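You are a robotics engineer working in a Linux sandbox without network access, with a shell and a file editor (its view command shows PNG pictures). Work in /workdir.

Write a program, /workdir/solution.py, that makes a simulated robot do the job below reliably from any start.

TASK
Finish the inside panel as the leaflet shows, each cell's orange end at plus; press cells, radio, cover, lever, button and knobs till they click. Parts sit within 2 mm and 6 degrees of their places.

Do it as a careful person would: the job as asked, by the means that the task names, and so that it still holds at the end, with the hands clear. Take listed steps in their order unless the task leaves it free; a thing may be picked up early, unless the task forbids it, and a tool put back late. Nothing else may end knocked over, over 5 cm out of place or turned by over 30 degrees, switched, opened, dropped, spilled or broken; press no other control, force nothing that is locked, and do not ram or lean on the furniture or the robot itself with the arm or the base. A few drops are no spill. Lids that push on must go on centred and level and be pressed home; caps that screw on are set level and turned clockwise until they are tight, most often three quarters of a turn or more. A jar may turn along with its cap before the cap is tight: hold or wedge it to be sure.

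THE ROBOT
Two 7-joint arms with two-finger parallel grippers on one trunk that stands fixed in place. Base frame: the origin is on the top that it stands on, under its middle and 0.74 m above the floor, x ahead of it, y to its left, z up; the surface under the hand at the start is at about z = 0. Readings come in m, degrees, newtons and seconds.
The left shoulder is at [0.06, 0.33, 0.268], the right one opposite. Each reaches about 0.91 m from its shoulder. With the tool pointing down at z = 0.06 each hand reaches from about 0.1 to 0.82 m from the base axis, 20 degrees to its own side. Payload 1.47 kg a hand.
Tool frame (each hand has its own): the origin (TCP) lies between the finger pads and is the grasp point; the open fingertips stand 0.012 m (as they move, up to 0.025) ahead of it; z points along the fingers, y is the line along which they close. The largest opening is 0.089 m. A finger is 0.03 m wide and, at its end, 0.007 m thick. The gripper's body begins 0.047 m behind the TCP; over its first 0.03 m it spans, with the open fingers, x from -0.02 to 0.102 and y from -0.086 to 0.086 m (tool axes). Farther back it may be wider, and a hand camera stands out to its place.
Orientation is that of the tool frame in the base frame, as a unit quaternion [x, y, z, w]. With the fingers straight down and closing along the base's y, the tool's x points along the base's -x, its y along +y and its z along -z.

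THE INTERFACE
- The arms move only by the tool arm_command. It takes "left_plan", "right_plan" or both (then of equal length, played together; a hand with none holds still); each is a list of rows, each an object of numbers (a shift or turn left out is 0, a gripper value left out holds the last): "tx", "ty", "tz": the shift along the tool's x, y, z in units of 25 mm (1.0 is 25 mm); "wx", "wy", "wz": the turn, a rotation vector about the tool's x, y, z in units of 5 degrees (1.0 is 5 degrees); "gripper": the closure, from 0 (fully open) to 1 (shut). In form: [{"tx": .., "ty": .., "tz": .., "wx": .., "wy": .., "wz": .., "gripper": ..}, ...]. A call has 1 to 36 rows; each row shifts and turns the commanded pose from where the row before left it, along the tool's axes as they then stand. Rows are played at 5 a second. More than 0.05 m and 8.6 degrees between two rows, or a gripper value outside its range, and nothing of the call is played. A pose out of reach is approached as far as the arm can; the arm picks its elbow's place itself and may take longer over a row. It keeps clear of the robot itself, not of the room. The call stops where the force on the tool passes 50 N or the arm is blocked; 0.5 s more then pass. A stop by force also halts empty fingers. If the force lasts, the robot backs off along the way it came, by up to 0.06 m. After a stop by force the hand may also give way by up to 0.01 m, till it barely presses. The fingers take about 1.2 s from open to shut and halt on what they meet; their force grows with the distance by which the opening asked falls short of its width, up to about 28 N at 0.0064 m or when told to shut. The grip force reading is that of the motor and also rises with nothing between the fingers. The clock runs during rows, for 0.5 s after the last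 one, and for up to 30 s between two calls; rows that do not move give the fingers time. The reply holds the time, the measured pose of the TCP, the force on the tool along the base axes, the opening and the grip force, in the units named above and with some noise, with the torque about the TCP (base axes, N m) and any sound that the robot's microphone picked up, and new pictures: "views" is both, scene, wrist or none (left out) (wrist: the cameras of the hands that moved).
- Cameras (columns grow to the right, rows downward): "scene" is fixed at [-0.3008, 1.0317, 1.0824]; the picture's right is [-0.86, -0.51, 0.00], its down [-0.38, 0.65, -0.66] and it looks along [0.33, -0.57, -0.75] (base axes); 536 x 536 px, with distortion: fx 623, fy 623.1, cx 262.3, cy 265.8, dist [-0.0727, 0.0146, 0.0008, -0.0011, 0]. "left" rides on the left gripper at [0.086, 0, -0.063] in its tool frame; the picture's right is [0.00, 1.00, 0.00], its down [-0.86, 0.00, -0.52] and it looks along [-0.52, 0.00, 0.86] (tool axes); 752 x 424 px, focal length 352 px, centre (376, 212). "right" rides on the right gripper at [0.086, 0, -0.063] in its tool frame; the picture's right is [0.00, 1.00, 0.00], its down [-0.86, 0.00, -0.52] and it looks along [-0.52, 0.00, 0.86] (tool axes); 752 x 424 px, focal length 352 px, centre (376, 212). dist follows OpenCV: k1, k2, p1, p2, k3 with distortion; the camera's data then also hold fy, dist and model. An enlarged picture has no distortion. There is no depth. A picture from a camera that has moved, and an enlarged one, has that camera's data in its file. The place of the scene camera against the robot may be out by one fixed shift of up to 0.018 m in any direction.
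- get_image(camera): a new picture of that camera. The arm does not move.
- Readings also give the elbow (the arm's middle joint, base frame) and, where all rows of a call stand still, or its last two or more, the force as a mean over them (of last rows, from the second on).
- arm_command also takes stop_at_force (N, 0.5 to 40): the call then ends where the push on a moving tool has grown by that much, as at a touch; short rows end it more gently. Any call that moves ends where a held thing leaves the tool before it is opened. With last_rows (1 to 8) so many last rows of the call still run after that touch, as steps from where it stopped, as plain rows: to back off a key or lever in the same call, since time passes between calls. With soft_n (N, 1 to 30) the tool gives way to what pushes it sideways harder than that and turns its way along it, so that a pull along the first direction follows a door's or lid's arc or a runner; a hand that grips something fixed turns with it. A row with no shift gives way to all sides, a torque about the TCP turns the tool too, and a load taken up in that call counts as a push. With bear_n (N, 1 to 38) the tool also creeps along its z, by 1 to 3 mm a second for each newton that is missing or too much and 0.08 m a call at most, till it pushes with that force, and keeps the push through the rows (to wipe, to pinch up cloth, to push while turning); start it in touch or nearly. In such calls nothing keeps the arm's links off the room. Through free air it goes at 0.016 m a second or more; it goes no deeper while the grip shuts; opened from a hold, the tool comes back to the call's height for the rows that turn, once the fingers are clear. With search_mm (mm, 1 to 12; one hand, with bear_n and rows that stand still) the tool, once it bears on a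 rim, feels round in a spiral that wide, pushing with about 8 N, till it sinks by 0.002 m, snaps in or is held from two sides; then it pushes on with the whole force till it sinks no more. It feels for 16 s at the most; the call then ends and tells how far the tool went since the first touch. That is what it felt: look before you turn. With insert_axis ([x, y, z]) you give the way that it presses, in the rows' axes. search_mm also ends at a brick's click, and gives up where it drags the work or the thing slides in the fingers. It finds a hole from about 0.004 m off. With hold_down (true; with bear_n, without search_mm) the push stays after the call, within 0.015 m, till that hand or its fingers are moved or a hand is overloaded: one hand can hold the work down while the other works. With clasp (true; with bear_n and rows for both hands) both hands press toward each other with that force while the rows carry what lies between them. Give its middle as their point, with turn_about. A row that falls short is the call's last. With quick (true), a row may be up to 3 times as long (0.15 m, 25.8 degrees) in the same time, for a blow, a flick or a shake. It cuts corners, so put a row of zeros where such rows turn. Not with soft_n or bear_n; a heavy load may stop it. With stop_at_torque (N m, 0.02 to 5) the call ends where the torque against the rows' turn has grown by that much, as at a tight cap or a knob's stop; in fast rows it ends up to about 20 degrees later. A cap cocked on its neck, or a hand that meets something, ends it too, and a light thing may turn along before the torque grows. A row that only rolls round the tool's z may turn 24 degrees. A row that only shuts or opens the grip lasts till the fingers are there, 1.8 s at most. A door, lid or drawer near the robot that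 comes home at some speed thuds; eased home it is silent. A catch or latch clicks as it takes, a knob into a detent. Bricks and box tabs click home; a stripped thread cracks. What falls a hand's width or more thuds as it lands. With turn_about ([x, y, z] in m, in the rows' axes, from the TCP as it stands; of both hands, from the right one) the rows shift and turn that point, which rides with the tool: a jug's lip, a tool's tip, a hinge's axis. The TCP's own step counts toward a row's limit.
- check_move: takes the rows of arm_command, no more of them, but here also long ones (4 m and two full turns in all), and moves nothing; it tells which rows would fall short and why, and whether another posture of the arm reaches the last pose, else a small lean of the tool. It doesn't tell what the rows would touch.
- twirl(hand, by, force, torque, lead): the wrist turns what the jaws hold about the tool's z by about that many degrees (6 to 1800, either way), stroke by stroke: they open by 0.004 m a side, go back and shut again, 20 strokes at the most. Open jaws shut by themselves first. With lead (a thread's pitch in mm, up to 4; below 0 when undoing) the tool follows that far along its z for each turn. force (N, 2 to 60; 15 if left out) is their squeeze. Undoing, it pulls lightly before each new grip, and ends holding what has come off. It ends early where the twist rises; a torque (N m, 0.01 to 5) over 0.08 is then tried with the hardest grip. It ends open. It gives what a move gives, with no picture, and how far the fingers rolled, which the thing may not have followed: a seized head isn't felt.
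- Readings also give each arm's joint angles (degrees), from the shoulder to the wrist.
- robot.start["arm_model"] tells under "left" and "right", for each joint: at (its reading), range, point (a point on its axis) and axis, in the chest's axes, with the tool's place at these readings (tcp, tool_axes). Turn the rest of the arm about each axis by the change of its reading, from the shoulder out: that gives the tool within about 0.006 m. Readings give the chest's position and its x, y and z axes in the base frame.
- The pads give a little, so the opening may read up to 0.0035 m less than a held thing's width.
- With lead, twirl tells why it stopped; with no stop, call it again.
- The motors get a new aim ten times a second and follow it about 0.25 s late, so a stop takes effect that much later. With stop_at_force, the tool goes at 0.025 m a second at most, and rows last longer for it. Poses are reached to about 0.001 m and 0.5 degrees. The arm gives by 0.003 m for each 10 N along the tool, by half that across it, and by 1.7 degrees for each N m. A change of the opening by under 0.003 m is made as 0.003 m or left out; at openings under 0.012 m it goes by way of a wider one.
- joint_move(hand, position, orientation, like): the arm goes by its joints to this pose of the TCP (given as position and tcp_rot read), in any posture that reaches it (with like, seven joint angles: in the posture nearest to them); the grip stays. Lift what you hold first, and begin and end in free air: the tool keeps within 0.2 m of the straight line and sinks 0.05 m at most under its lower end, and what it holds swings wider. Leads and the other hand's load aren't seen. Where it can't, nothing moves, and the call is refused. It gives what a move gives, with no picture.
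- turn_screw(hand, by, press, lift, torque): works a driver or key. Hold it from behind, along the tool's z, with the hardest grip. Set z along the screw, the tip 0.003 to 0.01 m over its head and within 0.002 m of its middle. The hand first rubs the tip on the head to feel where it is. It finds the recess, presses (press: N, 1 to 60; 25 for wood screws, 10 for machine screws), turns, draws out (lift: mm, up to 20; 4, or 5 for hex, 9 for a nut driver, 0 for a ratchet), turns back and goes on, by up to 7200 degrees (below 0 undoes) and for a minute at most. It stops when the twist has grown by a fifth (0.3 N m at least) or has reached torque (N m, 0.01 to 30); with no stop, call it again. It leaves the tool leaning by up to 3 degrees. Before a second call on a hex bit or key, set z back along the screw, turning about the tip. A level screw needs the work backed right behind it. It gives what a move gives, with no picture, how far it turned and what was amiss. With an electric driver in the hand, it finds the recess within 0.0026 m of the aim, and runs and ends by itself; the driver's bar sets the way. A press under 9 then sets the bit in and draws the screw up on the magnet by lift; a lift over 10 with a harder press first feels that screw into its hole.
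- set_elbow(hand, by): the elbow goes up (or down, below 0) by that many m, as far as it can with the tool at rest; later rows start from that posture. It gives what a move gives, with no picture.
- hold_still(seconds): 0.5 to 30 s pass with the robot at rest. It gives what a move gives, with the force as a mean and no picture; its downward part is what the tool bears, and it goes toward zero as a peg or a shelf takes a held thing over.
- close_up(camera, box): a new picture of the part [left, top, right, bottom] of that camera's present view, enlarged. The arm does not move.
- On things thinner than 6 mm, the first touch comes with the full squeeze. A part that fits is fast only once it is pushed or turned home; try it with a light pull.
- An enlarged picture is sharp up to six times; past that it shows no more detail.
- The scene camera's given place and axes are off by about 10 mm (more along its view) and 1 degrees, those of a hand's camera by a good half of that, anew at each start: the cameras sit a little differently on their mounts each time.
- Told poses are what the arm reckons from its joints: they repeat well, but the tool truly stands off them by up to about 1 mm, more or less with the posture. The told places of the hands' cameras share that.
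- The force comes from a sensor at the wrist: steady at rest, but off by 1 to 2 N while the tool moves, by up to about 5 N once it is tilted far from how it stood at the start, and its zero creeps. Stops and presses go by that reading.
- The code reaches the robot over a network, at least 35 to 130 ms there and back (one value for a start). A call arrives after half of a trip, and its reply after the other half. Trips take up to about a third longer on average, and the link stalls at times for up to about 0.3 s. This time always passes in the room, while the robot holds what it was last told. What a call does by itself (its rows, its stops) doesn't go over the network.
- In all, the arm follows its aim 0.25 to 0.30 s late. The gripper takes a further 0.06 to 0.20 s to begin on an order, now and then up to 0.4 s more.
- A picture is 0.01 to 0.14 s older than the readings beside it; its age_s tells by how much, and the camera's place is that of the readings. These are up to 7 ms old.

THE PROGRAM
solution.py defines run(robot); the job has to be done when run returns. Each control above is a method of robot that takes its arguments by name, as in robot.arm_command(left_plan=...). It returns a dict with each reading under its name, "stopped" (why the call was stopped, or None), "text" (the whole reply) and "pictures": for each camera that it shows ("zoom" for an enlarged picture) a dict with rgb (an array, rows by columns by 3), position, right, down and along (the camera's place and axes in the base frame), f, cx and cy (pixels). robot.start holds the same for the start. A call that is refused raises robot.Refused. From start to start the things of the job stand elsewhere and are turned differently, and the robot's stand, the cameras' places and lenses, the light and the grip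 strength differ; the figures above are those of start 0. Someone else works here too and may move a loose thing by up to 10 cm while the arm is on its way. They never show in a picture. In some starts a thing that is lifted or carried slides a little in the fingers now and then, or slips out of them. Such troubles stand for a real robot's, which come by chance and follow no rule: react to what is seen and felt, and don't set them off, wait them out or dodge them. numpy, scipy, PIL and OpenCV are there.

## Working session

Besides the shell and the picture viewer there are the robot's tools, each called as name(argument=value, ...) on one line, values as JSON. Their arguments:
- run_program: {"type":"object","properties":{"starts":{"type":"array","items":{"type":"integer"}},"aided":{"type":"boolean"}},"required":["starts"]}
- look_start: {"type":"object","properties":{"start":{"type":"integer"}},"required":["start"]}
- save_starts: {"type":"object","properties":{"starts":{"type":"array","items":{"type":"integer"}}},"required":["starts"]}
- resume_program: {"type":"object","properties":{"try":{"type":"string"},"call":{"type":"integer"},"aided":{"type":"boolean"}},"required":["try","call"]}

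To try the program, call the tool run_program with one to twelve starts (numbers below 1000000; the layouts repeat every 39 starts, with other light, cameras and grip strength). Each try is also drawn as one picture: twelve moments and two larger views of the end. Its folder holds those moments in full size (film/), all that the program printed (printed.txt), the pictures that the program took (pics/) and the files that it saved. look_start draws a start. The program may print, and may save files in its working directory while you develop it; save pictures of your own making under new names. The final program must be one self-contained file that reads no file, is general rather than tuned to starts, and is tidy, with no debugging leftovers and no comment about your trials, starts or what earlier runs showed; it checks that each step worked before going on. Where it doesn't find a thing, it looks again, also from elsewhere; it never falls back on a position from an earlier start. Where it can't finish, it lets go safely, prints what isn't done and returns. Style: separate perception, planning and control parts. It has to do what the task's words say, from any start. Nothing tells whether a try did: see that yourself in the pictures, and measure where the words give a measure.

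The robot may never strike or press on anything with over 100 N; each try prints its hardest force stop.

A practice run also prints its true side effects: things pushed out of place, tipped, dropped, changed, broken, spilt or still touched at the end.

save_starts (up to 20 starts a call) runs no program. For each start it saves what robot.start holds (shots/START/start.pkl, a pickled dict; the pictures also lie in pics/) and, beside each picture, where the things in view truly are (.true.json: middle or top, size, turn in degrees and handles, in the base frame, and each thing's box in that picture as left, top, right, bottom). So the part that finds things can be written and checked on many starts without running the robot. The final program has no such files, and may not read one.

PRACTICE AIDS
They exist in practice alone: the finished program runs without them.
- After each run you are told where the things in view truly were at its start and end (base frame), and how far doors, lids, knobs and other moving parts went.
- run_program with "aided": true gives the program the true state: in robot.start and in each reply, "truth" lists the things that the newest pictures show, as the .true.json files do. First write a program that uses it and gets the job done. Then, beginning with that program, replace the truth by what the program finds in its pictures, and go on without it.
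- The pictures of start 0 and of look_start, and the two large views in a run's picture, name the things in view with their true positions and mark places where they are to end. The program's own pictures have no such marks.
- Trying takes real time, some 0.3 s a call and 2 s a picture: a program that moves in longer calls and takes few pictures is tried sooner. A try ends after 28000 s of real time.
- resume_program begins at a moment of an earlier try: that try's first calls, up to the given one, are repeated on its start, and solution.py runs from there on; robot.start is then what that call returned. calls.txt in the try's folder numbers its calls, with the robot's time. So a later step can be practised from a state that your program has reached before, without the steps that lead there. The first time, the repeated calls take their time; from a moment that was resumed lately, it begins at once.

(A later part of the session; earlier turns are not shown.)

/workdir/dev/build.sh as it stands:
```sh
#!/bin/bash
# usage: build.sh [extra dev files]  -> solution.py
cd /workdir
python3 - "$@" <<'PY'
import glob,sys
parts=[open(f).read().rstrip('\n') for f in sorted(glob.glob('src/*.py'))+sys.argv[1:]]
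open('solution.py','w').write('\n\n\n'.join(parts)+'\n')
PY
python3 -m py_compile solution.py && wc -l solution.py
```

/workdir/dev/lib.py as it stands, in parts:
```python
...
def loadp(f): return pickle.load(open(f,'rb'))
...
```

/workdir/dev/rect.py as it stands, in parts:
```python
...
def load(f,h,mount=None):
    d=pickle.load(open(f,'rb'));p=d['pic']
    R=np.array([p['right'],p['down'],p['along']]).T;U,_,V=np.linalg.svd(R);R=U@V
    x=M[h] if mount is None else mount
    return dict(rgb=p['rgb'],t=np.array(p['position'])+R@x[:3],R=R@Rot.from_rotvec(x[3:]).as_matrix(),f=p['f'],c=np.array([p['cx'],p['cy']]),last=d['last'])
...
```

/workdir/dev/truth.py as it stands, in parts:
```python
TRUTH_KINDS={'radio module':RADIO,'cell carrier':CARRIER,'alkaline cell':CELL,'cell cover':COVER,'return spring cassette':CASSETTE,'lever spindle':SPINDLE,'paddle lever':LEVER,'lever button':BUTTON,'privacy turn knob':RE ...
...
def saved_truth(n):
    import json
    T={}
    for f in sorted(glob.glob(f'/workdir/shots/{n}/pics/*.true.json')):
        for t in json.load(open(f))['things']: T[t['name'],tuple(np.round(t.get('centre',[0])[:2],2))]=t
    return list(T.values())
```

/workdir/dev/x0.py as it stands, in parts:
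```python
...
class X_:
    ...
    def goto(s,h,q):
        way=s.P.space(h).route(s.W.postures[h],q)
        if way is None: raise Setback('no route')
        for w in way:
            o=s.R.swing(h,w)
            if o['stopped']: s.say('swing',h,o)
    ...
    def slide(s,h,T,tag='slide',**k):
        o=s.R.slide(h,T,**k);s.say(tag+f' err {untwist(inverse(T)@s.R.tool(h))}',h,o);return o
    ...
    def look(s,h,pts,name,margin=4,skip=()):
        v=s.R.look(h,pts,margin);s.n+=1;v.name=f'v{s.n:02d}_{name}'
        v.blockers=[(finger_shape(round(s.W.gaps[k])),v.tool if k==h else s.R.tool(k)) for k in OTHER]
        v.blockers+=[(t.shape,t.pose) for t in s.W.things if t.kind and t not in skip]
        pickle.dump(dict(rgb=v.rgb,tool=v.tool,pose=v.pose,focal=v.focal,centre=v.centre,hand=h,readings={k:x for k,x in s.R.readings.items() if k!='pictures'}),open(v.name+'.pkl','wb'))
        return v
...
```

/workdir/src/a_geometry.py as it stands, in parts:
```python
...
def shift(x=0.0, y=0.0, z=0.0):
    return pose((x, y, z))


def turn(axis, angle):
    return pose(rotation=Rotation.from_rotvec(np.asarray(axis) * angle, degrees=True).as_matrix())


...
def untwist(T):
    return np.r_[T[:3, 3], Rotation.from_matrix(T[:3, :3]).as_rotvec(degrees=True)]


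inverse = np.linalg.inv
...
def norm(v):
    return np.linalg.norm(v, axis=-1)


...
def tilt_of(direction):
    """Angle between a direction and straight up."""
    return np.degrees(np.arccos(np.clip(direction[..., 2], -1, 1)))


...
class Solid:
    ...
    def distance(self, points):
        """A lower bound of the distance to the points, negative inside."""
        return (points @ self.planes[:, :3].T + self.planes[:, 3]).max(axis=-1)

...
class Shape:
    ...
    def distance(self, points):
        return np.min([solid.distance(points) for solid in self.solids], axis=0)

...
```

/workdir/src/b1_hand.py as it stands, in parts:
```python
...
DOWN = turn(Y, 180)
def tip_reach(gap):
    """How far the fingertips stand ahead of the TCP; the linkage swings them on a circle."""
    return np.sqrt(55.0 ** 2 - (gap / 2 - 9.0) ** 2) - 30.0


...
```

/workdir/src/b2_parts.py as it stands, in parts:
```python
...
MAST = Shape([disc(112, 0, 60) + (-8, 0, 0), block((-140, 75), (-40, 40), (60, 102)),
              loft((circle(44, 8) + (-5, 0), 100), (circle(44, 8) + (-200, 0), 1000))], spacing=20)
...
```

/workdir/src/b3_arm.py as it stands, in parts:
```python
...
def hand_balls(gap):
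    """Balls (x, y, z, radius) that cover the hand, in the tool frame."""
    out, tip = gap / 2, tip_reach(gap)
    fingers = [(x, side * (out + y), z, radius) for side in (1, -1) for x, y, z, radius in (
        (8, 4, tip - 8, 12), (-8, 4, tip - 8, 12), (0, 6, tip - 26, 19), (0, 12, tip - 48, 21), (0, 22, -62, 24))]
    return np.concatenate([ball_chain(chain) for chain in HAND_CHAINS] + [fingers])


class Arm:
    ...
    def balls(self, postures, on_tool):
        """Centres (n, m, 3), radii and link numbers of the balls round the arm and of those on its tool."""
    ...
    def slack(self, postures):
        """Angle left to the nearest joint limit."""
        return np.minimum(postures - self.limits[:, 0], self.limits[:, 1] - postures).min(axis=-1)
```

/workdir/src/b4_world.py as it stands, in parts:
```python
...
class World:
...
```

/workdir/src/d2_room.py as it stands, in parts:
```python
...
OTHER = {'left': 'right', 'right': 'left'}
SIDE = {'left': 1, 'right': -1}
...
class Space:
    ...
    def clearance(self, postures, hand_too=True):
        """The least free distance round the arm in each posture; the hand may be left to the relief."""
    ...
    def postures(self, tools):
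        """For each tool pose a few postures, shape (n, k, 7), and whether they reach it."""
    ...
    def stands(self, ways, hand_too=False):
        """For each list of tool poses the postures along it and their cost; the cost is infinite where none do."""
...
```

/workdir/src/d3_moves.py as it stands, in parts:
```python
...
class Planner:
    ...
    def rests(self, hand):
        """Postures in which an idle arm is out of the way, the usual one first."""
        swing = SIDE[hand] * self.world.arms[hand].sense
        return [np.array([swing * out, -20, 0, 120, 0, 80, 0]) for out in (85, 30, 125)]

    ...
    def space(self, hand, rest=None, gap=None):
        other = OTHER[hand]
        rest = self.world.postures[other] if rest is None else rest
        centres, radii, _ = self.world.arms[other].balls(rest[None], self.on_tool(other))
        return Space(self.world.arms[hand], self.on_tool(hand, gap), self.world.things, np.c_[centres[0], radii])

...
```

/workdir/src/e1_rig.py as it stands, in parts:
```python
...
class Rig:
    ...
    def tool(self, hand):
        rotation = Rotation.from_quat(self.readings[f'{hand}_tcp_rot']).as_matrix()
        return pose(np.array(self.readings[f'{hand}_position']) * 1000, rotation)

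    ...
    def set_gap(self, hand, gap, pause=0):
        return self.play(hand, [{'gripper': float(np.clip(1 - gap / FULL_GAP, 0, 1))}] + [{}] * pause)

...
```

```bash
cd /workdir; cut -c1-1500 runs/018_start0/printed.txt
```

```text
{'left': array([-82. , -19.9,  -2.6, 119.7,  -0.8,  80.1,   0.7]), 'right': array([71. , 43.3,  1.6, 72.1, -1.3, 63.7, 59.5])} (np.float64(49.8), np.int64(6), array([184., 241., 368.]), np.int64(2), array([ 54., 291., 378.]))
{'stopped': None, 'text': 'right hand would fall short: row 3, 4, 5, 6, 7, 8, 9, 10, 11 (row 3: the arm would meet the other arm; short by 0.007 m and 1.0 degrees; no clear posture reaches the last pose from here)', 'right hand would fall short': 'row 3, 4, 5, 6, 7, 8, 9, 10, 11 (row 3: the arm would meet the other arm; short by 0.007 m and 1.0 degrees; no clear posture reaches the last pose from here)', 'pictures': {}}
ok 0.15 (np.float64(43.9), np.int64(6), array([179., 243., 366.]), np.int64(2), array([ 54., 291., 378.])) (np.float64(43.8), np.int64(6), array([178., 242., 366.]), np.int64(2), array([ 54., 291., 378.]))
ok 0.3 (np.float64(38.0), np.int64(6), array([173., 245., 364.]), np.int64(2), array([ 54., 291., 378.])) (np.float64(39.0), np.int64(6), array([174., 246., 365.]), np.int64(2), array([ 54., 291., 378.]))
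no 0.45 (np.float64(32.1), np.int64(6), array([167., 248., 362.]), np.int64(2), array([ 54., 291., 378.])) the robot refused joint_move: it found no way there; nothing moved
no 0.6 (np.float64(26.2), np.int64(6), array([162., 250., 360.]), np.int64(2), array([ 54., 291., 378.])) the robot refused joint_move: it found no way there; nothing moved
no 0.8 (np.float64(18.6), np.int64(6), array([154., 253., 357.]), np.int64(2), array([ 54., 291., 378.])) the robot refused joint_move: it found no way there; nothing moved
no 1 (np.float64(11.0), np.int64(6), array([146., 255., 355.]), np.int64(2), array([ 54., 291., 378.])) the robot refused joint_move: it found no way there; nothing moved
[514.6] slide err [29.7  10.7  -9.9   0.34  0.23 -8.72] r p [249.7 304.8 118.5] gap 7.6 F [-0.3  0.6 -0.4]  
[72.8 44.3  0.9 71.  -0.9 64.3 65.2] (np.float64(36.3), np.int64(6), array([172., 247., 364.]), np.int64(2), array([ 54., 291., 378.])) and out of reach, approached as far as the arm can: row 1 (row 1: the arm would meet the other arm; short by 0.005 m and 1.0 degrees)
right joints allow a turn about the tool's z of: [0.0, -50.0]
chest position: [-0.0002, 0.0001, 0.268]
chest axes: [[1.0, 0.0, 0.0], [0.0, 1.0, 0.0], [0.0, 0.0, 1.0]]
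[515.5] slide err [44.4  10.7  -9.8   0.34  0.23 -8.72] r p [249.4 304.8 118.4] gap 7.6 F [-0.3  0.5 -0.7]  
[72.8 44.3  0.9 71.  -0.9 64.3 65.1] (np.float64(36.3), np.int64(6), array([172., 247., 364.]), np.int64(2), array([ 54., 291., 378.])) and out of reach, approached as far as the arm can: row 1 (row 1: the arm would meet the other arm; short by 0.008 m and 1.0 degrees)
right joints allow a turn about the tool's z of: [0.0, -50.0]
chest position: [-0.0002, 0.0001, 0.268]
chest axes: [[1.0, 0.0, 0.0], [0.0, 1.0, 0.0], [0.0, 0.0, 1.0]]
[516.4] slide err [59.4  10.7  -9.8   0.34  0.23 -8.72] r p [249.4 304.8 118.4] gap 7.6 F [-0.2  0.5 -0.7]  
[72.8 44.3  0.9 71.1 -0.9 64.3 65.1] (np.float64(36.4), np.int64(6), array([172., 247., 363.]), np.int64(2), array([ 54., 291., 378.])) and out of reach, approached as far as the arm can: row 1 (row 1: the arm would meet the other arm; short by 0.008 m and 1.0 degrees)
right joints allow a turn about the tool's z of: [0.0, -50.0]
chest position: [-0.0002, 0.0001, 0.268]
chest axes: [[1.0, 0.0, 0.0], [0.0, 1.0, 0.0], [0.0, 0.0, 1.0]]
[517.2] slide err [29.4  10.7  -9.8   0.34  0.23 -8.72] r p [249.4 304.8 118.4] gap 7.6 F [-0.1  0.6 -0.7]  
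[519.4] slide err [ 19.9    6.8  -20.62   0.46   0.23  -5.96] r p [239.9 308.7 108.2] gap 7.6 F [-0.3  0.5 -0.5]  
   fit v01_hover_priv moved [-1.02 -0.18  0.93 -0.03 -0.59 -0.15] support 0.68 0.84
   fit v01_hover_priv moved [ 1.39  0.27  1.39  0.03 -0.12  0.08] support 0.74 0.77
[521.1] slide err [ 20.18   6.98 -30.76   0.5   -0.47  -5.73] r p [239.6 308.7 108.1] gap 7.6 F [-0.1  0.3 -0.3]  
[521.9] slide err [ 20.28   6.98 -30.76   0.5   -0.47  -5.73] r p [239.7 308.7 108.1] gap 7.6 F [-0.3  0.4 -0.6]  
[526.0] slide err [ 0.22 -0.27  1.4  -0.    0.    0.  ] r p [239.9 309.   81.7] gap 7.6 F [-0.5  0.8 -0.4]  
first contact [ 19.8  109.3    7.56]
   probe [ 19.7  109.2    7.36] tip 20.35 gap 7.6 F [-0.3  1.1 -0.2]  
   probe [ 19.8  109.3    5.26] tip 18.25 gap 7.6 F [-0.1  1.  -0.3]  
   probe [ 19.79 109.1    4.06] tip 17.05 gap 7.6 F [-0.3  1.  -0.5]  
   probe [ 19.69 109.3    3.46] tip 16.45 gap 7.6 F [-0.3  0.8 -0.4]  
   probe [ 19.69 109.39   1.96] tip 14.95 gap 7.6 F [-0.4  1.  -0.6]  
   probe [ 19.89 109.29   1.06] tip 14.05 gap 7.6 F [-0.3  1.1 -0.3]  
   probe [ 19.79 109.19  -0.14] tip 12.85 gap 7.6 F [-0.3  0.7 -0.6]  
   probe [ 19.78 109.39  -0.54] tip 12.45 gap 7.6 F [0.1 0.9 0.1]  
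   probe [ 19.79 109.32  -0.54] tip 12.45 gap 7.6 F [-0.2 -0.7  3.5]  
   probe [ 19.79 109.52  -0.54] tip 12.45 gap 7.6 F [-0.7 -1.5  5.1]  
   probe [ 19.89 109.82  -0.54] tip 12.45 gap 7.6 F [-0.8 -2.1  6.4]  
   probe [ 19.88 110.27  -0.74] tip 12.25 gap 7.6 F [-0.2 -1.   8.4]  
   probe [ 19.88 110.27  -0.74] tip 12.25 gap 7.6 F [-0.3 -1.5  9.8]  
   probe [ 19.88 110.37  -0.74] tip 12.25 gap 7.6 F [-0.5 -2.5 11.4]  
   eased [0.1 0.  6.9] [ 19.88 110.37  -0.74]
[546.4] gap 14.2 r p [239.9 309.7  73.2] gap 14.4 F [-0.4  0.7 -0.3]  
[547.7] slide err [-0.46  0.95 18.79 -0.   -0.    0.  ] r p [239.6 308.9 109.4] gap 14.4 F [-0.5  0.5 -0.8]  
```

```bash
cd /workdir; cat > dev/x1.py <<'E'
def run(robot):
    import json,traceback
    x=X_(robot,json.load(open('/workdir/shots/0/pics/000_scene.true.json'))['things']);W=x.W;P=x.P
    rnd=np.random.default_rng(1);recs=[]
    for h in('right','left'):
        o=OTHER[h];A=W.arms[h]
        for rest in P.rests(o)[:2]:
            try: x.goto(h,P.rests(h)[0]);x.goto(o,rest)
            except Setback as e: print(e);continue
            for kind in ('own','other','mast')*5:
                goal={'own':A.foot,'other':W.arms[o].foot,'mast':np.zeros(3)}[kind]
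                for _ in range(60):
                    b=rnd.uniform(-80,80) if kind!='other' else SIDE[h]*rnd.uniform(0,100);d=turn(Z,b)[:3,0];r0={'own':290,'other':260,'mast':230}[kind]
                    R=turn(np.cross(Z,turn(Z,b+rnd.normal(0,40))[:3,0]),rnd.choice([0,0,15,30,45]))@turn(Z,rnd.uniform(0,360))@DOWN
                    T=shift(*(goal+d*r0+Z*rnd.uniform(75,110)))@R
                    sp=P.space(h,None,30);paths,c=sp.stands([[T]],True)
                    if c[0]<np.inf and sp.clearance(paths[0])[0]>45: break
                else: continue
                try:
                    if abs(W.gaps[h]-30)>3: x.R.set_gap(h,30)
                    x.goto(h,paths[0,0])
                except Setback as e: print('goto',kind,e);continue
                T=x.R.tool(h);rep=x.R.slide(h,shift(*(-d*(r0-40)))@T,step=8,stop_at_force=6)
                why=[l for l in rep['text'].split('\n') if 'reach' in l or 'stopped' in l]
                recs.append(dict(hand=h,kind=kind,postures=dict(W.postures),gaps=dict(W.gaps),why=why));print(h,kind,x.R.tool(h)[:3,3],W.postures[h],why,flush=True)
                pickle.dump(recs,open('recs.pkl','wb'))
                x.R.slide(h,T,step=30)
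E
dev/build.sh dev/truth.py dev/x0.py dev/x1.py
```

```text
1389 solution.py
```

run_program(starts=[0])

```text
start 0: the program ran to its end; ended at 808 s after 206 calls; force stops 0; side effects: none; picture: runs/019_start0/film.png
truly, at the start (base frame, m): cell carrier middle [0.352, 0.03, 0.011], turned -75.0 degrees; return spring cassette middle [0.327, 0.156, 0.009], turned 177.0 degrees; lever spindle middle [0.092, 0.589, 0.025], turned -96.0 degrees; radio module middle [0.373, 0.336, 0.005], turned 11.0 degrees; alkaline cell middle [0.097, -0.002, 0.012], turned -83.0 degrees; alkaline cell middle [0.103, -0.05, 0.012], turned 97.0 degrees; alkaline cell middle [0.109, -0.097, 0.012], turned 97.0 degrees; alkaline cell middle [0.114, -0.145, 0.012], turned -83.0 degrees; cell cover middle [0.474, -0.198, 0.009], turned 94.0 degrees; paddle lever middle [0.371, 0.569, 0.01], turned 160.0 degrees; lever button middle [0.025, 0.247, 0.007], turned 122.0 degrees; thumb turn knob middle [0.341, 0.437, 0.013], turned -135.0 degrees; privacy turn knob middle [0.299, 0.25, 0.013], turned 165.0 degrees; inside panel leaflet middle [0.547, 0.148, 0.133], turned -95.0 degrees; inside panel housing middle [0.22, 0.2, 0.022], turned -90.0 degrees; lever parts board middle [0.118, 0.511, 0.013], turned -96.0 degrees
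truly, at the end (base frame, m): cell carrier middle [0.352, 0.03, 0.011], turned -75.0 degrees; return spring cassette middle [0.327, 0.156, 0.009], turned 177.0 degrees; lever spindle middle [0.092, 0.589, 0.025], turned -96.0 degrees; radio module middle [0.373, 0.336, 0.005], turned 11.0 degrees; alkaline cell middle [0.097, -0.002, 0.012], turned -83.0 degrees; alkaline cell middle [0.103, -0.05, 0.012], turned 97.0 degrees; alkaline cell middle [0.109, -0.097, 0.012], turned 97.0 degrees; alkaline cell middle [0.114, -0.145, 0.012], turned -83.0 degrees; cell cover middle [0.474, -0.198, 0.009], turned 94.0 degrees; paddle lever middle [0.371, 0.569, 0.01], turned 160.0 degrees; lever button middle [0.025, 0.247, 0.007], turned 122.0 degrees; thumb turn knob middle [0.341, 0.437, 0.013], turned -135.0 degrees; privacy turn knob middle [0.299, 0.25, 0.013], turned 165.0 degrees; cell board middle [0.106, -0.074, 0.005], turned -83.0 degrees; inside panel housing middle [0.22, 0.2, 0.022], turned -90.0 degrees; inside panel leaflet middle [0.547, 0.148, 0.133], turned -95.0 degrees
    -3.7    8.2  144.3    0.8   39.2 -116. ] ["left hand out of reach, approached as far as the arm can: row 16 (row 16: the arm would meet the robot's body; short by 0.006 m and 0.0 degrees)"]
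left own [155.8 421.7 108.9] [   3.6 -115.9  -53.8  181.1  -53.2  115.3    0.7] ['left hand out of reach, approached as far as the arm can: row 21 (row 21: joint 2, 4 at its end (1 is at the shoulder); short by 0.008 m and 0.0 degrees)']
left other [ 165.6 -315.7  110. ] [69.4 46.5  2.9 72.  30.  68.3 -0.6] ["left hand out of reach, approached as far as the arm can: row 20 (row 20: the arm would meet the robot's body; short by 0.004 m and 0.0 degrees)"]
left mast [ 54.4 -21.9  85.2] [  80.8   18.5   -4.3  121.7 -156.5  -44.1   10.4] ["left hand out of reach, approached as far as the arm can: row 23 (row 23: the arm would meet the robot's body; short by 0.008 m and 0.0 degrees)"]
goto own no route
left other [ 177.6 -271.9  108.3] [ 74.9  28.2   1.7 102.8  14.9  39.3 160.2] ['left hand out of reach, approached as far as the arm can: row 17 (row 17: the arm would meet the other arm; short by 0.005 m and 0.0 degrees)']
left mast [ 60.3 -18.9 107.7] [ 69.9   7.6  10.6 129.1  15.1  70.1 127.6] ["left hand out of reach, approached as far as the arm can: row 22 (row 22: the arm would meet the robot's body; short by 0.007 m and 0.0 degrees)"]
left own [162.5 433.7  93.3] [   2.2 -115.8  -63.4  181.2  -62.7  115.2  -13.9] ['left hand out of reach, approached as far as the arm can: row 19 (row 19: joint 2, 4 at its end (1 is at the shoulder); short by 0.004 m and 0.0 degrees)']
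left other [ 141.9 -251.6   88.8] [ 54.8  32.6  10.4 120.1 -75.1 -24.8 148.4] ["left hand out of reach, approached as far as the arm can: row 20 (row 20: the arm would meet the robot's body; short by 0.008 m and 0.0 degrees)"]
left mast [ 53.8  16.5 109.4] [ 69.6 -20.5  22.7 157.4  11.5  42.4  67.4] ["left hand out of reach, approached as far as the arm can: row 23 (row 23: the arm would meet the robot's body; short by 0.008 m and 0.0 degrees)"]
left own [133.6 412.4  89.4] [-52.  -37.1 -12.1 172.8   0.8  72.6  22.5] ["left hand out of reach, approached as far as the arm can: row 24 (row 24: the arm would meet the robot's body; short by 0.008 m and 0.0 degrees)"]
goto other no route
left mast [ 55.  -27.  106.1] [ 32.9 -18.1  59.  148.9  23.   43.1 170.7] ["left hand out of reach, approached as far as the arm can: row 22 (row 22: the arm would meet the robot's body; short by 0.005 m and 0.0 degrees)"]
```

```bash
cd /workdir; cat > dev/t_self.py <<'E'
exec(open('/workdir/dev/lib.py').read());import re
W=World(loadp('shots/0/start.pkl'))
for r in loadp(sys.argv[1]):
    h=r['hand'];o=OTHER[h];c,ra,l=W.arms[h].balls(r['postures'][h][None],hand_balls(r['gaps'][h]));c=c[0]
    c2,r2,l2=W.arms[o].balls(r['postures'][o][None],hand_balls(r['gaps'][o]));c2=c2[0]
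    D=norm(c[:,None]-c2)-ra[:,None]-r2;i,j=np.unravel_index(D.argmin(),D.shape);s=f'other {D.min():4.0f} {l[i]}-{l2[j]}'
    D=norm(c[:,None]-c)-ra[:,None]-ra;D[~(((l[:,None]<=2)&(l>=5))|((l[:,None]<=4)&(l==7)))]=999;i,j=np.unravel_index(D.argmin(),D.shape);s+=f' | self {D.min():4.0f} {l[i]}-{l[j]}'
    D=MAST.distance(c)-ra;D[l<2]=999;i=D.argmin();s+=f' | mast {D.min():4.0f} {l[i]} z{c[i,2]:.0f}'
    T=W.arms[h].tool(r['postures'][h]);why=' '.join(r['why']);m=re.search(r'\(row \d+: ([^;]*)',why)
    print(h[0],r['kind'],s,'| slack',round(W.arms[h].slack(r['postures'][h])),'tilt',round(tilt_of(-T[:3,2])),'r',round(norm(T[:2,3]-W.arms[h].foot[:2])),m.group(1) if m else why[:90])
E
python3 dev/t_self.py runs/019_start0/recs.pkl | sort -k2,2 -s; grep goto runs/019_start0/printed.txt
```

```text
r mast other  236 6-3 | self   80 2-5 | mast  -28 7 z86 | slack 19 tilt 0 r 290 the arm would meet the robot's body
r mast other  269 7-0 | self   71 2-6 | mast  -23 7 z84 | slack 17 tilt 30 r 305 the arm would meet the robot's body
r mast other  262 7-1 | self   85 2-5 | mast  -29 7 z85 | slack 18 tilt 30 r 307 the arm would meet the robot's body
r mast other  211 7-1 | self   93 2-5 | mast  -26 7 z88 | slack 23 tilt 0 r 314 the arm would meet the robot's body
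r mast other  243 5-3 | self   85 2-5 | mast  -15 7 z99 | slack -2 tilt 15 r 294 the arm would meet the robot's body
r mast other  182 7-1 | self   88 2-5 | mast  -29 7 z92 | slack 21 tilt 0 r 310 the arm would meet the robot's body
r mast other  234 7-1 | self   74 2-5 | mast  -19 7 z96 | slack 16 tilt 0 r 278 the arm would meet the robot's body
r mast other  242 7-1 | self   82 2-5 | mast  -33 7 z88 | slack 20 tilt 0 r 304 the arm would meet the robot's body
r mast other  234 7-1 | self   94 2-5 | mast  -27 7 z87 | slack 23 tilt 0 r 312 the arm would meet the robot's body
r mast other  236 6-2 | self  104 2-5 | mast  -38 7 z83 | slack 26 tilt 15 r 303 the arm would meet the robot's body
l mast other  156 7-1 | self  136 2-5 | mast  -11 7 z197 | slack 34 tilt 15 r 401 the arm would meet the robot's body
l mast other  139 7-1 | self  130 2-5 | mast  -27 7 z87 | slack 32 tilt 15 r 369 the arm would meet the robot's body
l mast other  203 7-0 | self  156 2-5 | mast  -22 7 z70 | slack 22 tilt 45 r 355 the arm would meet the robot's body
l mast other  133 6-2 | self  151 2-5 | mast  -31 7 z82 | slack 40 tilt 15 r 357 the arm would meet the robot's body
l mast other  143 6-2 | self  181 2-5 | mast  -21 7 z93 | slack 42 tilt 45 r 358 the arm would meet the robot's body
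l mast other  111 6-2 | self  143 2-5 | mast  -13 7 z183 | slack 37 tilt 0 r 388 the arm would meet the robot's body
l mast other   59 6-2 | self  173 4-7 | mast  -24 7 z82 | slack 18 tilt 15 r 352 the arm would meet the robot's body
l mast other   79 6-2 | self  180 2-5 | mast  -23 7 z83 | slack 47 tilt 30 r 349 the arm would meet the robot's body
l mast other  176 6-2 | self  108 2-5 | mast  -21 7 z93 | slack 24 tilt 0 r 314 the arm would meet the robot's body
l mast other  134 7-2 | self  131 2-5 | mast  -24 7 z90 | slack 4 tilt 0 r 357 the arm would meet the robot's body
r other other   40 6-2 | self  246 4-7 | mast  142 3 z477 | slack 30 tilt 0 r 619 the arm would meet the other arm
r other other   37 7-1 | self  247 2-5 | mast  169 2 z321 | slack 18 tilt 30 r 667 the arm would meet the other arm
r other other   56 6-2 | self  234 2-5 | mast   94 7 z192 | slack 30 tilt 0 r 575 the arm would meet the other arm
r other other   -1 7-1 | self  241 4-7 | mast  166 2 z318 | slack 64 tilt 0 r 646 the arm would meet the other arm
r other other   38 7-1 | self  250 4-7 | mast  135 3 z472 | slack 81 tilt 15 r 660 the arm would meet the other arm
r other other   28 7-1 | self  225 4-7 | mast   91 3 z422 | slack 0 tilt 15 r 661 the arm would meet the robot's body
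r other other   26 7-0 | self  250 4-7 | mast  154 3 z470 | slack 80 tilt 30 r 662 the arm would meet the robot's body
l other other   22 6-2 | self  247 4-7 | mast  100 4 z494 | slack 43 tilt 0 r 625 the arm would meet the other arm
l other other   15 6-2 | self  238 2-5 | mast   96 4 z490 | slack 81 tilt 15 r 570 the arm would meet the other arm
l other other   24 6-2 | self  218 4-7 | mast  151 4 z428 | slack 62 tilt 15 r 619 the arm would meet the other arm
l other other   19 6-2 | self   83 4-7 | mast   60 7 z182 | slack 8 tilt 15 r 537 the arm would meet the other arm
l other other   18 6-2 | self  242 2-5 | mast   98 4 z497 | slack 84 tilt 0 r 590 the arm would meet the other arm
l other other   13 6-2 | self  240 2-5 | mast   75 4 z483 | slack 4 tilt 0 r 589 the arm would meet the other arm
l other other   20 7-0 | self  237 4-7 | mast  111 4 z433 | slack 72 tilt 30 r 655 the arm would meet the robot's body
l other other   15 7-2 | self  233 2-5 | mast   88 4 z485 | slack 15 tilt 15 r 613 the arm would meet the other arm
l other other   32 7-0 | self  191 4-7 | mast   71 6 z215 | slack 27 tilt 45 r 587 the arm would meet the robot's body
r own other  477 2-3 | self    4 1-6 | mast  171 2 z268 | slack 0 tilt 0 r 168 the arm would meet the robot's body
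r own other  428 2-3 | self    6 1-7 | mast  164 2 z268 | slack 14 tilt 45 r 124 the arm would meet the robot's body
r own other  458 2-2 | self   -6 1-6 | mast  131 2 z217 | slack 0 tilt 0 r 155 joint 2, 4 at its end (1 is at the shoulder)
r own other  481 2-3 | self   -1 1-6 | mast  174 2 z268 | slack 0 tilt 0 r 144 joint 2, 4 at its end (1 is at the shoulder)
r own other  479 2-3 | self   -3 1-6 | mast  173 2 z268 | slack 0 tilt 0 r 148 joint 2, 4 at its end (1 is at the shoulder)
r own other  438 2-4 | self   24 0-7 | mast  172 2 z312 | slack 19 tilt 45 r 104 the arm would meet the robot's body
r own other  442 2-2 | self    3 1-6 | mast  113 3 z211 | slack 0 tilt 15 r 104 the arm would meet the robot's body
r own other  441 6-4 | self   18 1-6 | mast  104 7 z199 | slack 0 tilt 0 r 173 joint 4, 7 at its end (1 is at the shoulder)
r own other  477 7-1 | self   -2 1-6 | mast  131 7 z172 | slack 0 tilt 0 r 147 joint 2, 4 at its end (1 is at the shoulder)
r own other  458 6-4 | self   32 0-7 | mast  161 2 z268 | slack 10 tilt 30 r 118 the arm would meet the robot's body
l own other  518 2-2 | self  -18 2-5 | mast  156 4 z213 | slack 0 tilt 0 r 141 joint 2, 4 at its end (1 is at the shoulder)
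l own other  254 4-3 | self   24 1-7 | mast   49 3 z442 | slack 1 tilt 15 r 123 the arm would meet the robot's body
l own other  524 1-2 | self  -15 2-5 | mast  258 2 z217 | slack 0 tilt 0 r 138 joint 2, 4 at its end (1 is at the shoulder)
l own other  465 7-2 | self  -15 2-5 | mast  158 7 z185 | slack 0 tilt 0 r 139 joint 2, 4 at its end (1 is at the shoulder)
l own other  363 4-2 | self   12 1-7 | mast  102 4 z464 | slack 0 tilt 0 r 176 the arm would meet the robot's body
l own other  490 1-2 | self  -12 2-5 | mast  235 2 z217 | slack 0 tilt 0 r 133 joint 2, 4 at its end (1 is at the shoulder)
l own other  490 1-2 | self  -22 2-5 | mast  233 2 z217 | slack 0 tilt 0 r 146 joint 2, 4 at its end (1 is at the shoulder)
l own other  384 4-2 | self   28 0-7 | mast  165 4 z540 | slack 8 tilt 30 r 111 the arm would meet the robot's body
goto own no route
goto own no route
goto other no route
```

```bash
cd /workdir
cat > dev/t1.py <<'E'
exec(open('/workdir/dev/lib.py').read());exec(open('/workdir/dev/truth.py').read())
for n in range(39):
    T=saved_truth(n);s='';names=set()
    for t in T:
        if 'centre' not in t: continue
        c=np.array(t['centre'])*1000;names.add(t['name'])
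        if t['name']=='inside panel housing': H=c
        if t['name'] not in TRUTH_KINDS: continue
        for nm,f,lim in(('L',(60,330),150),('R',(60,-330),150),('M',(0,0),125)):
            d=norm(c[:2]-f)
            if d<lim: s+=f' {TRUTH_KINDS[t["name"]].name[:7]}@{c[:2].round().astype(int).tolist()}{nm}{d:.0f}'
    print(n,H[:2].round().astype(int).tolist(),s,'| unseen',[TRUTH_KINDS[k].name for k in TRUTH_KINDS if k not in names])
E
python3 dev/t1.py; cat shots/0/pics/000_scene.true.json | head -c 1500
```

```text
0 [220, 200]  cell@[97, -2]M97 cell@[103, -50]M114 button@[25, 247]L90 | unseen []
1 [270, -50]  cover@[144, -450]R146 | unseen []
2 [270, 250]  | unseen ['privacy knob']
3 [270, 150]  button@[138, 260]L105 | unseen []
4 [220, -200]  cell@[119, -464]R146 | unseen ['lever']
5 [270, 150]  cell@[157, -224]R144 button@[185, 411]L149 | unseen []
6 [270, -100]  cell@[202, -326]R142 cell@[196, -374]R143 | unseen ['lever']
7 [270, 250]  button@[101, 466]L142 | unseen []
8 [270, -150]  radio@[185, -323]R125 | unseen ['spindle', 'thumb knob']
9 [270, 0]  privacy@[151, 257]L117 | unseen ['spindle']
10 [270, 50]  | unseen ['cassette']
11 [270, 150]  | unseen []
12 [270, -50]  cell@[200, -367]R145 cell@[185, -412]R149 thumb k@[111, 226]L116 | unseen ['button']
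13 [270, -150]  privacy@[41, 231]L101 | unseen []
14 [270, 150]  | unseen []
15 [220, 200]  | unseen ['button']
16 [270, 150]  | unseen ['cassette']
17 [270, 150]  cell@[103, -64]M121 cell@[132, -205]R144 button@[89, 236]L98 thumb k@[30, 452]L126 | unseen ['cassette']
18 [220, 200]  cassett@[74, 215]L116 cell@[103, 21]M105 cell@[106, -27]M109 privacy@[141, 214]L141 | unseen ['spindle']
19 [270, -150]  radio@[177, -243]R146 | unseen []
20 [270, -50]  | unseen []
21 [270, 50]  | unseen []
22 [220, -200]  thumb k@[111, -189]R150 | unseen ['spindle']
23 [270, -50]  cell@[201, -301]R144 cell@[207, -348]R148 lever@[105, 3]M105 privacy@[145, 231]L130 | unseen []
24 [270, 250]  button@[158, 253]L125 thumb k@[169, 318]L110 | unseen ['spindle']
25 [270, 150]  cell@[165, -242]R137 | unseen ['button']
26 [270, 50]  cell@[202, -299]R145 cell@[197, -347]R138 button@[166, 264]L125 | unseen ['spindle']
27 [220, 0]  | unseen []
28 [270, -50]  cell@[173, -294]R119 cell@[188, -340]R128 | unseen []
29 [270, 150]  | unseen ['radio']
30 [270, -150]  lever@[48, 217]L114 | unseen []
31 [220, -200]  cell@[128, -437]R127 thumb k@[69, 194]L136 privacy@[65, -69]M95 | unseen []
32 [220, 200]  | unseen []
33 [270, -150]  radio@[131, -250]R107 thumb k@[98, 234]L103 | unseen []
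34 [270, 50]  cell@[188, -323]R128 lever@[79, 81]M113 | unseen []
35 [270, 50]  button@[191, 303]L134 | unseen []
36 [270, -50]  cell@[166, -232]R144 cell@[166, -280]R117 cell@[167, -328]R107 | unseen ['lever']
37 [220, 50]  carrier@[32, -206]R127 cell@[199, -278]R148 cell@[199, -326]R139 lever@[181, 299]L125 button@[91, 235]L100 | unseen []
38 [270, 150]  cell@[109, -3]M109 | unseen []
{"time_s": 0.0, "things": [{"name": "cell carrier", "centre": [0.352, 0.03, 0.011], "size": [0.09, 0.058, 0.021], "yaw": -75.0, "tilt": 0, "foot_top_z": [0.0, 0.021], "box": [226, 177, 258, 209]}, {"name": "return spring cassette", "centre": [0.327, 0.156, 0.009], "size": [0.032, 0.04, 0.018], "yaw": 177.0, "tilt": 0, "foot_top_z": [0.0, 0.018], "box": [217, 222, 230, 235]}, {"name": "lever spindle", "centre": [0.092, 0.589, 0.025], "size": [0.008, 0.008, 0.04], "yaw": -96.0, "tilt": 0, "foot_top_z": [0.005, 0.045], "box": [199, 401, 207, 414]}, {"name": "radio module", "centre": [0.373, 0.336, 0.005], "size": [0.01, 0.028, 0.025], "yaw": 11.0, "tilt": 90, "foot_top_z": [0.0, 0.01], "box": [156, 263, 171, 277]}, {"name": "alkaline cell", "centre": [0.097, -0.002, 0.012], "size": [0.014, 0.05, 0.014], "yaw": -83.0, "tilt": 8, "foot_top_z": [0.004, 0.02], "box": [328, 215, 349, 225]}, {"name": "alkaline cell", "centre": [0.103, -0.05, 0.012], "size": [0.014, 0.05, 0.014], "yaw": 97.0, "tilt": 8, "foot_top_z": [0.004, 0.02], "box": [334, 202, 354, 213]}, {"name": "alkaline cell", "centre": [0.109, -0.097, 0.012], "size": [0.014, 0.05, 0.014], "yaw": 97.0, "tilt": 8, "foot_top_z": [0.004, 0.02], "box": [340, 190, 351, 197]}, {"name": "alkaline cell", "centre": [0.114, -0.145, 0.012], "size": [0.014, 0.05, 0.014], "yaw": -83.0, "tilt": 8, "foot_top_z": [0.004, 0.02], "box": [347, 179, 367, 189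]}, {"name": "cell cover", "centre": [0.474, -0.198, 0.009], "size": [0.1, 0.066, 0.018],
```

View /workdir/runs/019_start0/film.png

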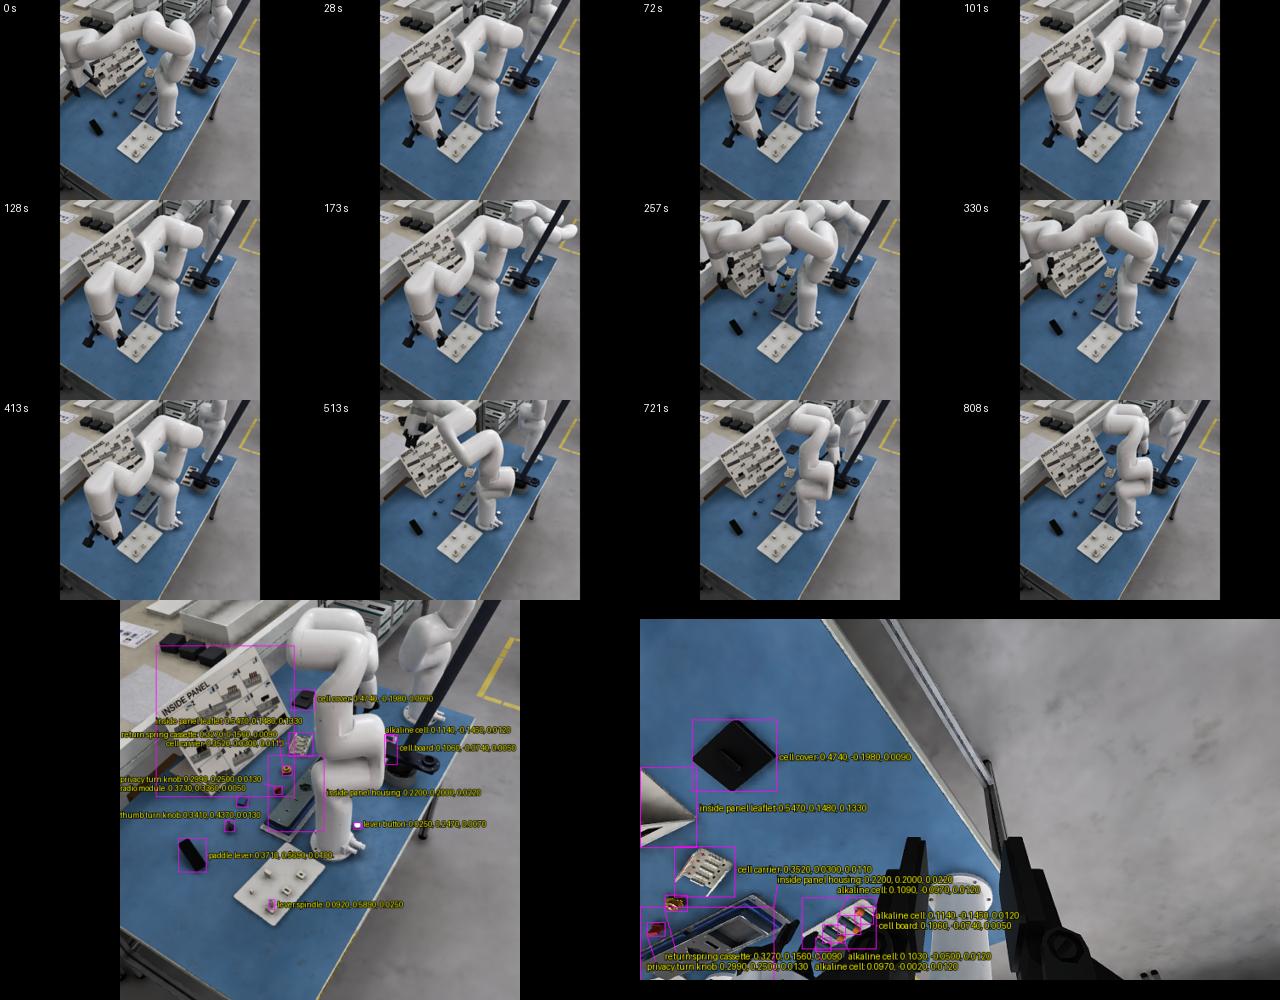

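```bash
cd /workdir; cat > dev/x1.py <<'E'
def run(robot):
    import json,traceback,re
    x=X_(robot,json.load(open('/workdir/shots/0/pics/000_scene.true.json'))['things']);W=x.W;P=x.P
    rnd=np.random.default_rng(2);recs=[]
    h='right';o='left';A=W.arms[h]
    x.goto(o,P.rests(o)[1])
    def row(a,b): return dict(zip(('tx','ty','tz','wx','wy','wz'),(untwist(inverse(a)@b)/np.repeat((25,5),3)).tolist()))
    for kind,goal,place,bs in(('other',W.arms[o].foot,(150,150,150),(-115,-10)),('mast',np.zeros(3),(220,0,150),(-90,60))):
        paths,c=P.space(h).stands([[shift(*place)@turn(Z,-90 if kind=='other' else 0)@turn(X,180)]],True);x.goto(h,paths[0,0]);print(W.postures[h])
        if kind=='mast':
            x.R.set_gap(h,88)
            for k,(yaw,p) in enumerate(((0,(230,0,150)),(-60,(120,-150,150)))):
                x.slide(h,shift(*p)@turn(Z,yaw)@turn(X,180));v=x.look(h,None,'mast');cv2.imwrite(v.name+'.png',v.rgb[:,:,::-1])
            x.slide(h,shift(*place)@turn(X,180))
        for gap in(12,36):
            x.R.set_gap(h,gap);t0=time.time()
            for n in range(70 if kind=='other' else 35):
                b=rnd.uniform(*bs);d=turn(Z,b)[:3,0]
                R=turn(np.cross(Z,turn(Z,b+rnd.normal(0,30))[:3,0]),rnd.choice([0,15,30,30,45,45,60]))@turn(Z,b+rnd.choice([0,0,0,180,180,90,-90])+rnd.normal(0,15))@turn(X,180)
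                T0=shift(*(goal+d*185+Z*rnd.uniform(4,20)))@R@shift(z=-tip_reach(gap))
                Ts=[x.R.tool(h),T0]+[shift(*(-d*4*k))@T0 for k in range(1,35)]
                try: rep=robot.check_move(right_plan=[row(a,c) for a,c in zip(Ts,Ts[1:])])
                except Exception as e: print(e);continue
                m=re.search(r'\(row (\d+): ([^;]*); short by ([\d.]+)',rep['text'])
                if m:
                    k=int(m.group(1));recs.append(dict(kind=kind,gap=W.gaps[h],k=k,T=shift(*(d*float(m.group(3))*1000))@Ts[k],why=m.group(2),text=rep['text'],postures=dict(W.postures)))
                else: print(rep['text'])
            print(kind,gap,time.time()-t0,flush=True);pickle.dump(recs,open('recs.pkl','wb'))
E
dev/build.sh dev/truth.py dev/x0.py dev/x1.py
```

```text
1390 solution.py
```

run_program(starts=[0])

```text
start 0: the program ran to its end; ended at 55 s after 223 calls; force stops 0; side effects: none; picture: runs/020_start0/film.png
truly, at the start (base frame, m): cell carrier middle [0.352, 0.03, 0.011], turned -75.0 degrees; return spring cassette middle [0.327, 0.156, 0.009], turned 177.0 degrees; lever spindle middle [0.092, 0.589, 0.025], turned -96.0 degrees; radio module middle [0.373, 0.336, 0.005], turned 11.0 degrees; alkaline cell middle [0.097, -0.002, 0.012], turned -83.0 degrees; alkaline cell middle [0.103, -0.05, 0.012], turned 97.0 degrees; alkaline cell middle [0.109, -0.097, 0.012], turned 97.0 degrees; alkaline cell middle [0.114, -0.145, 0.012], turned -83.0 degrees; cell cover middle [0.474, -0.198, 0.009], turned 94.0 degrees; paddle lever middle [0.371, 0.569, 0.01], turned 160.0 degrees; lever button middle [0.025, 0.247, 0.007], turned 122.0 degrees; thumb turn knob middle [0.341, 0.437, 0.013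], turned -135.0 degrees; privacy turn knob middle [0.299, 0.25, 0.013], turned 165.0 degrees; inside panel leaflet middle [0.547, 0.148, 0.133], turned -95.0 degrees; inside panel housing middle [0.22, 0.2, 0.022], turned -90.0 degrees; lever parts board middle [0.118, 0.511, 0.013], turned -96.0 degrees
truly, at the end (base frame, m): cell carrier middle [0.352, 0.03, 0.011], turned -75.0 degrees; return spring cassette middle [0.327, 0.156, 0.009], turned 177.0 degrees; lever spindle middle [0.092, 0.589, 0.025], turned -96.0 degrees; radio module middle [0.373, 0.336, 0.005], turned 11.0 degrees; alkaline cell middle [0.097, -0.002, 0.012], turned -83.0 degrees; alkaline cell middle [0.103, -0.05, 0.012], turned 97.0 degrees; alkaline cell middle [0.109, -0.097, 0.012], turned 97.0 degrees; alkaline cell middle [0.114, -0.145, 0.012], turned -83.0 degrees; cell cover middle [0.474, -0.198, 0.009], turned 94.0 degrees; paddle lever middle [0.371, 0.569, 0.01], turned 160.0 degrees; lever button middle [0.025, 0.247, 0.007], turned 122.0 degrees; thumb turn knob middle [0.341, 0.437, 0.013], turned -135.0 degrees; privacy turn knob middle [0.299, 0.25, 0.013], turned 165.0 degrees; cell board middle [0.106, -0.074, 0.005], turned -83.0 degrees; inside panel housing middle [0.22, 0.2, 0.022], turned -90.0 degrees; inside panel leaflet middle [0.547, 0.148, 0.133], turned -95.0 degrees
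[ 77.    8.8   2.6 119.8  -0.7  51.5 169.9]
other 12 49.54780054092407
other 36 46.392946004867554
[ 63.1 -13.5   1.  145.    0.5  48.5  63.6]
[37.1] slide err [ 0.3   0.2   0.2   0.   -0.11 -0.11] r p [230.3  -0.2 149.8] gap 87.6 F [-0.5  0.1  0.4]  
[40.2] slide err [-1.35  0.14  0.1   0.27  0.24  0.51] r p [ 119.2 -148.9  149.9] gap 87.6 F [0.1 0.3 0. ]  
[42.8] slide err [-0.6  -0.5  -0.1   0.   -0.23 -0.46] r p [219.4   0.5 150.1] gap 87.6 F [-0.4  0.2  0.5]  
mast 12 24.529340744018555
mast 36 24.04929232597351
```

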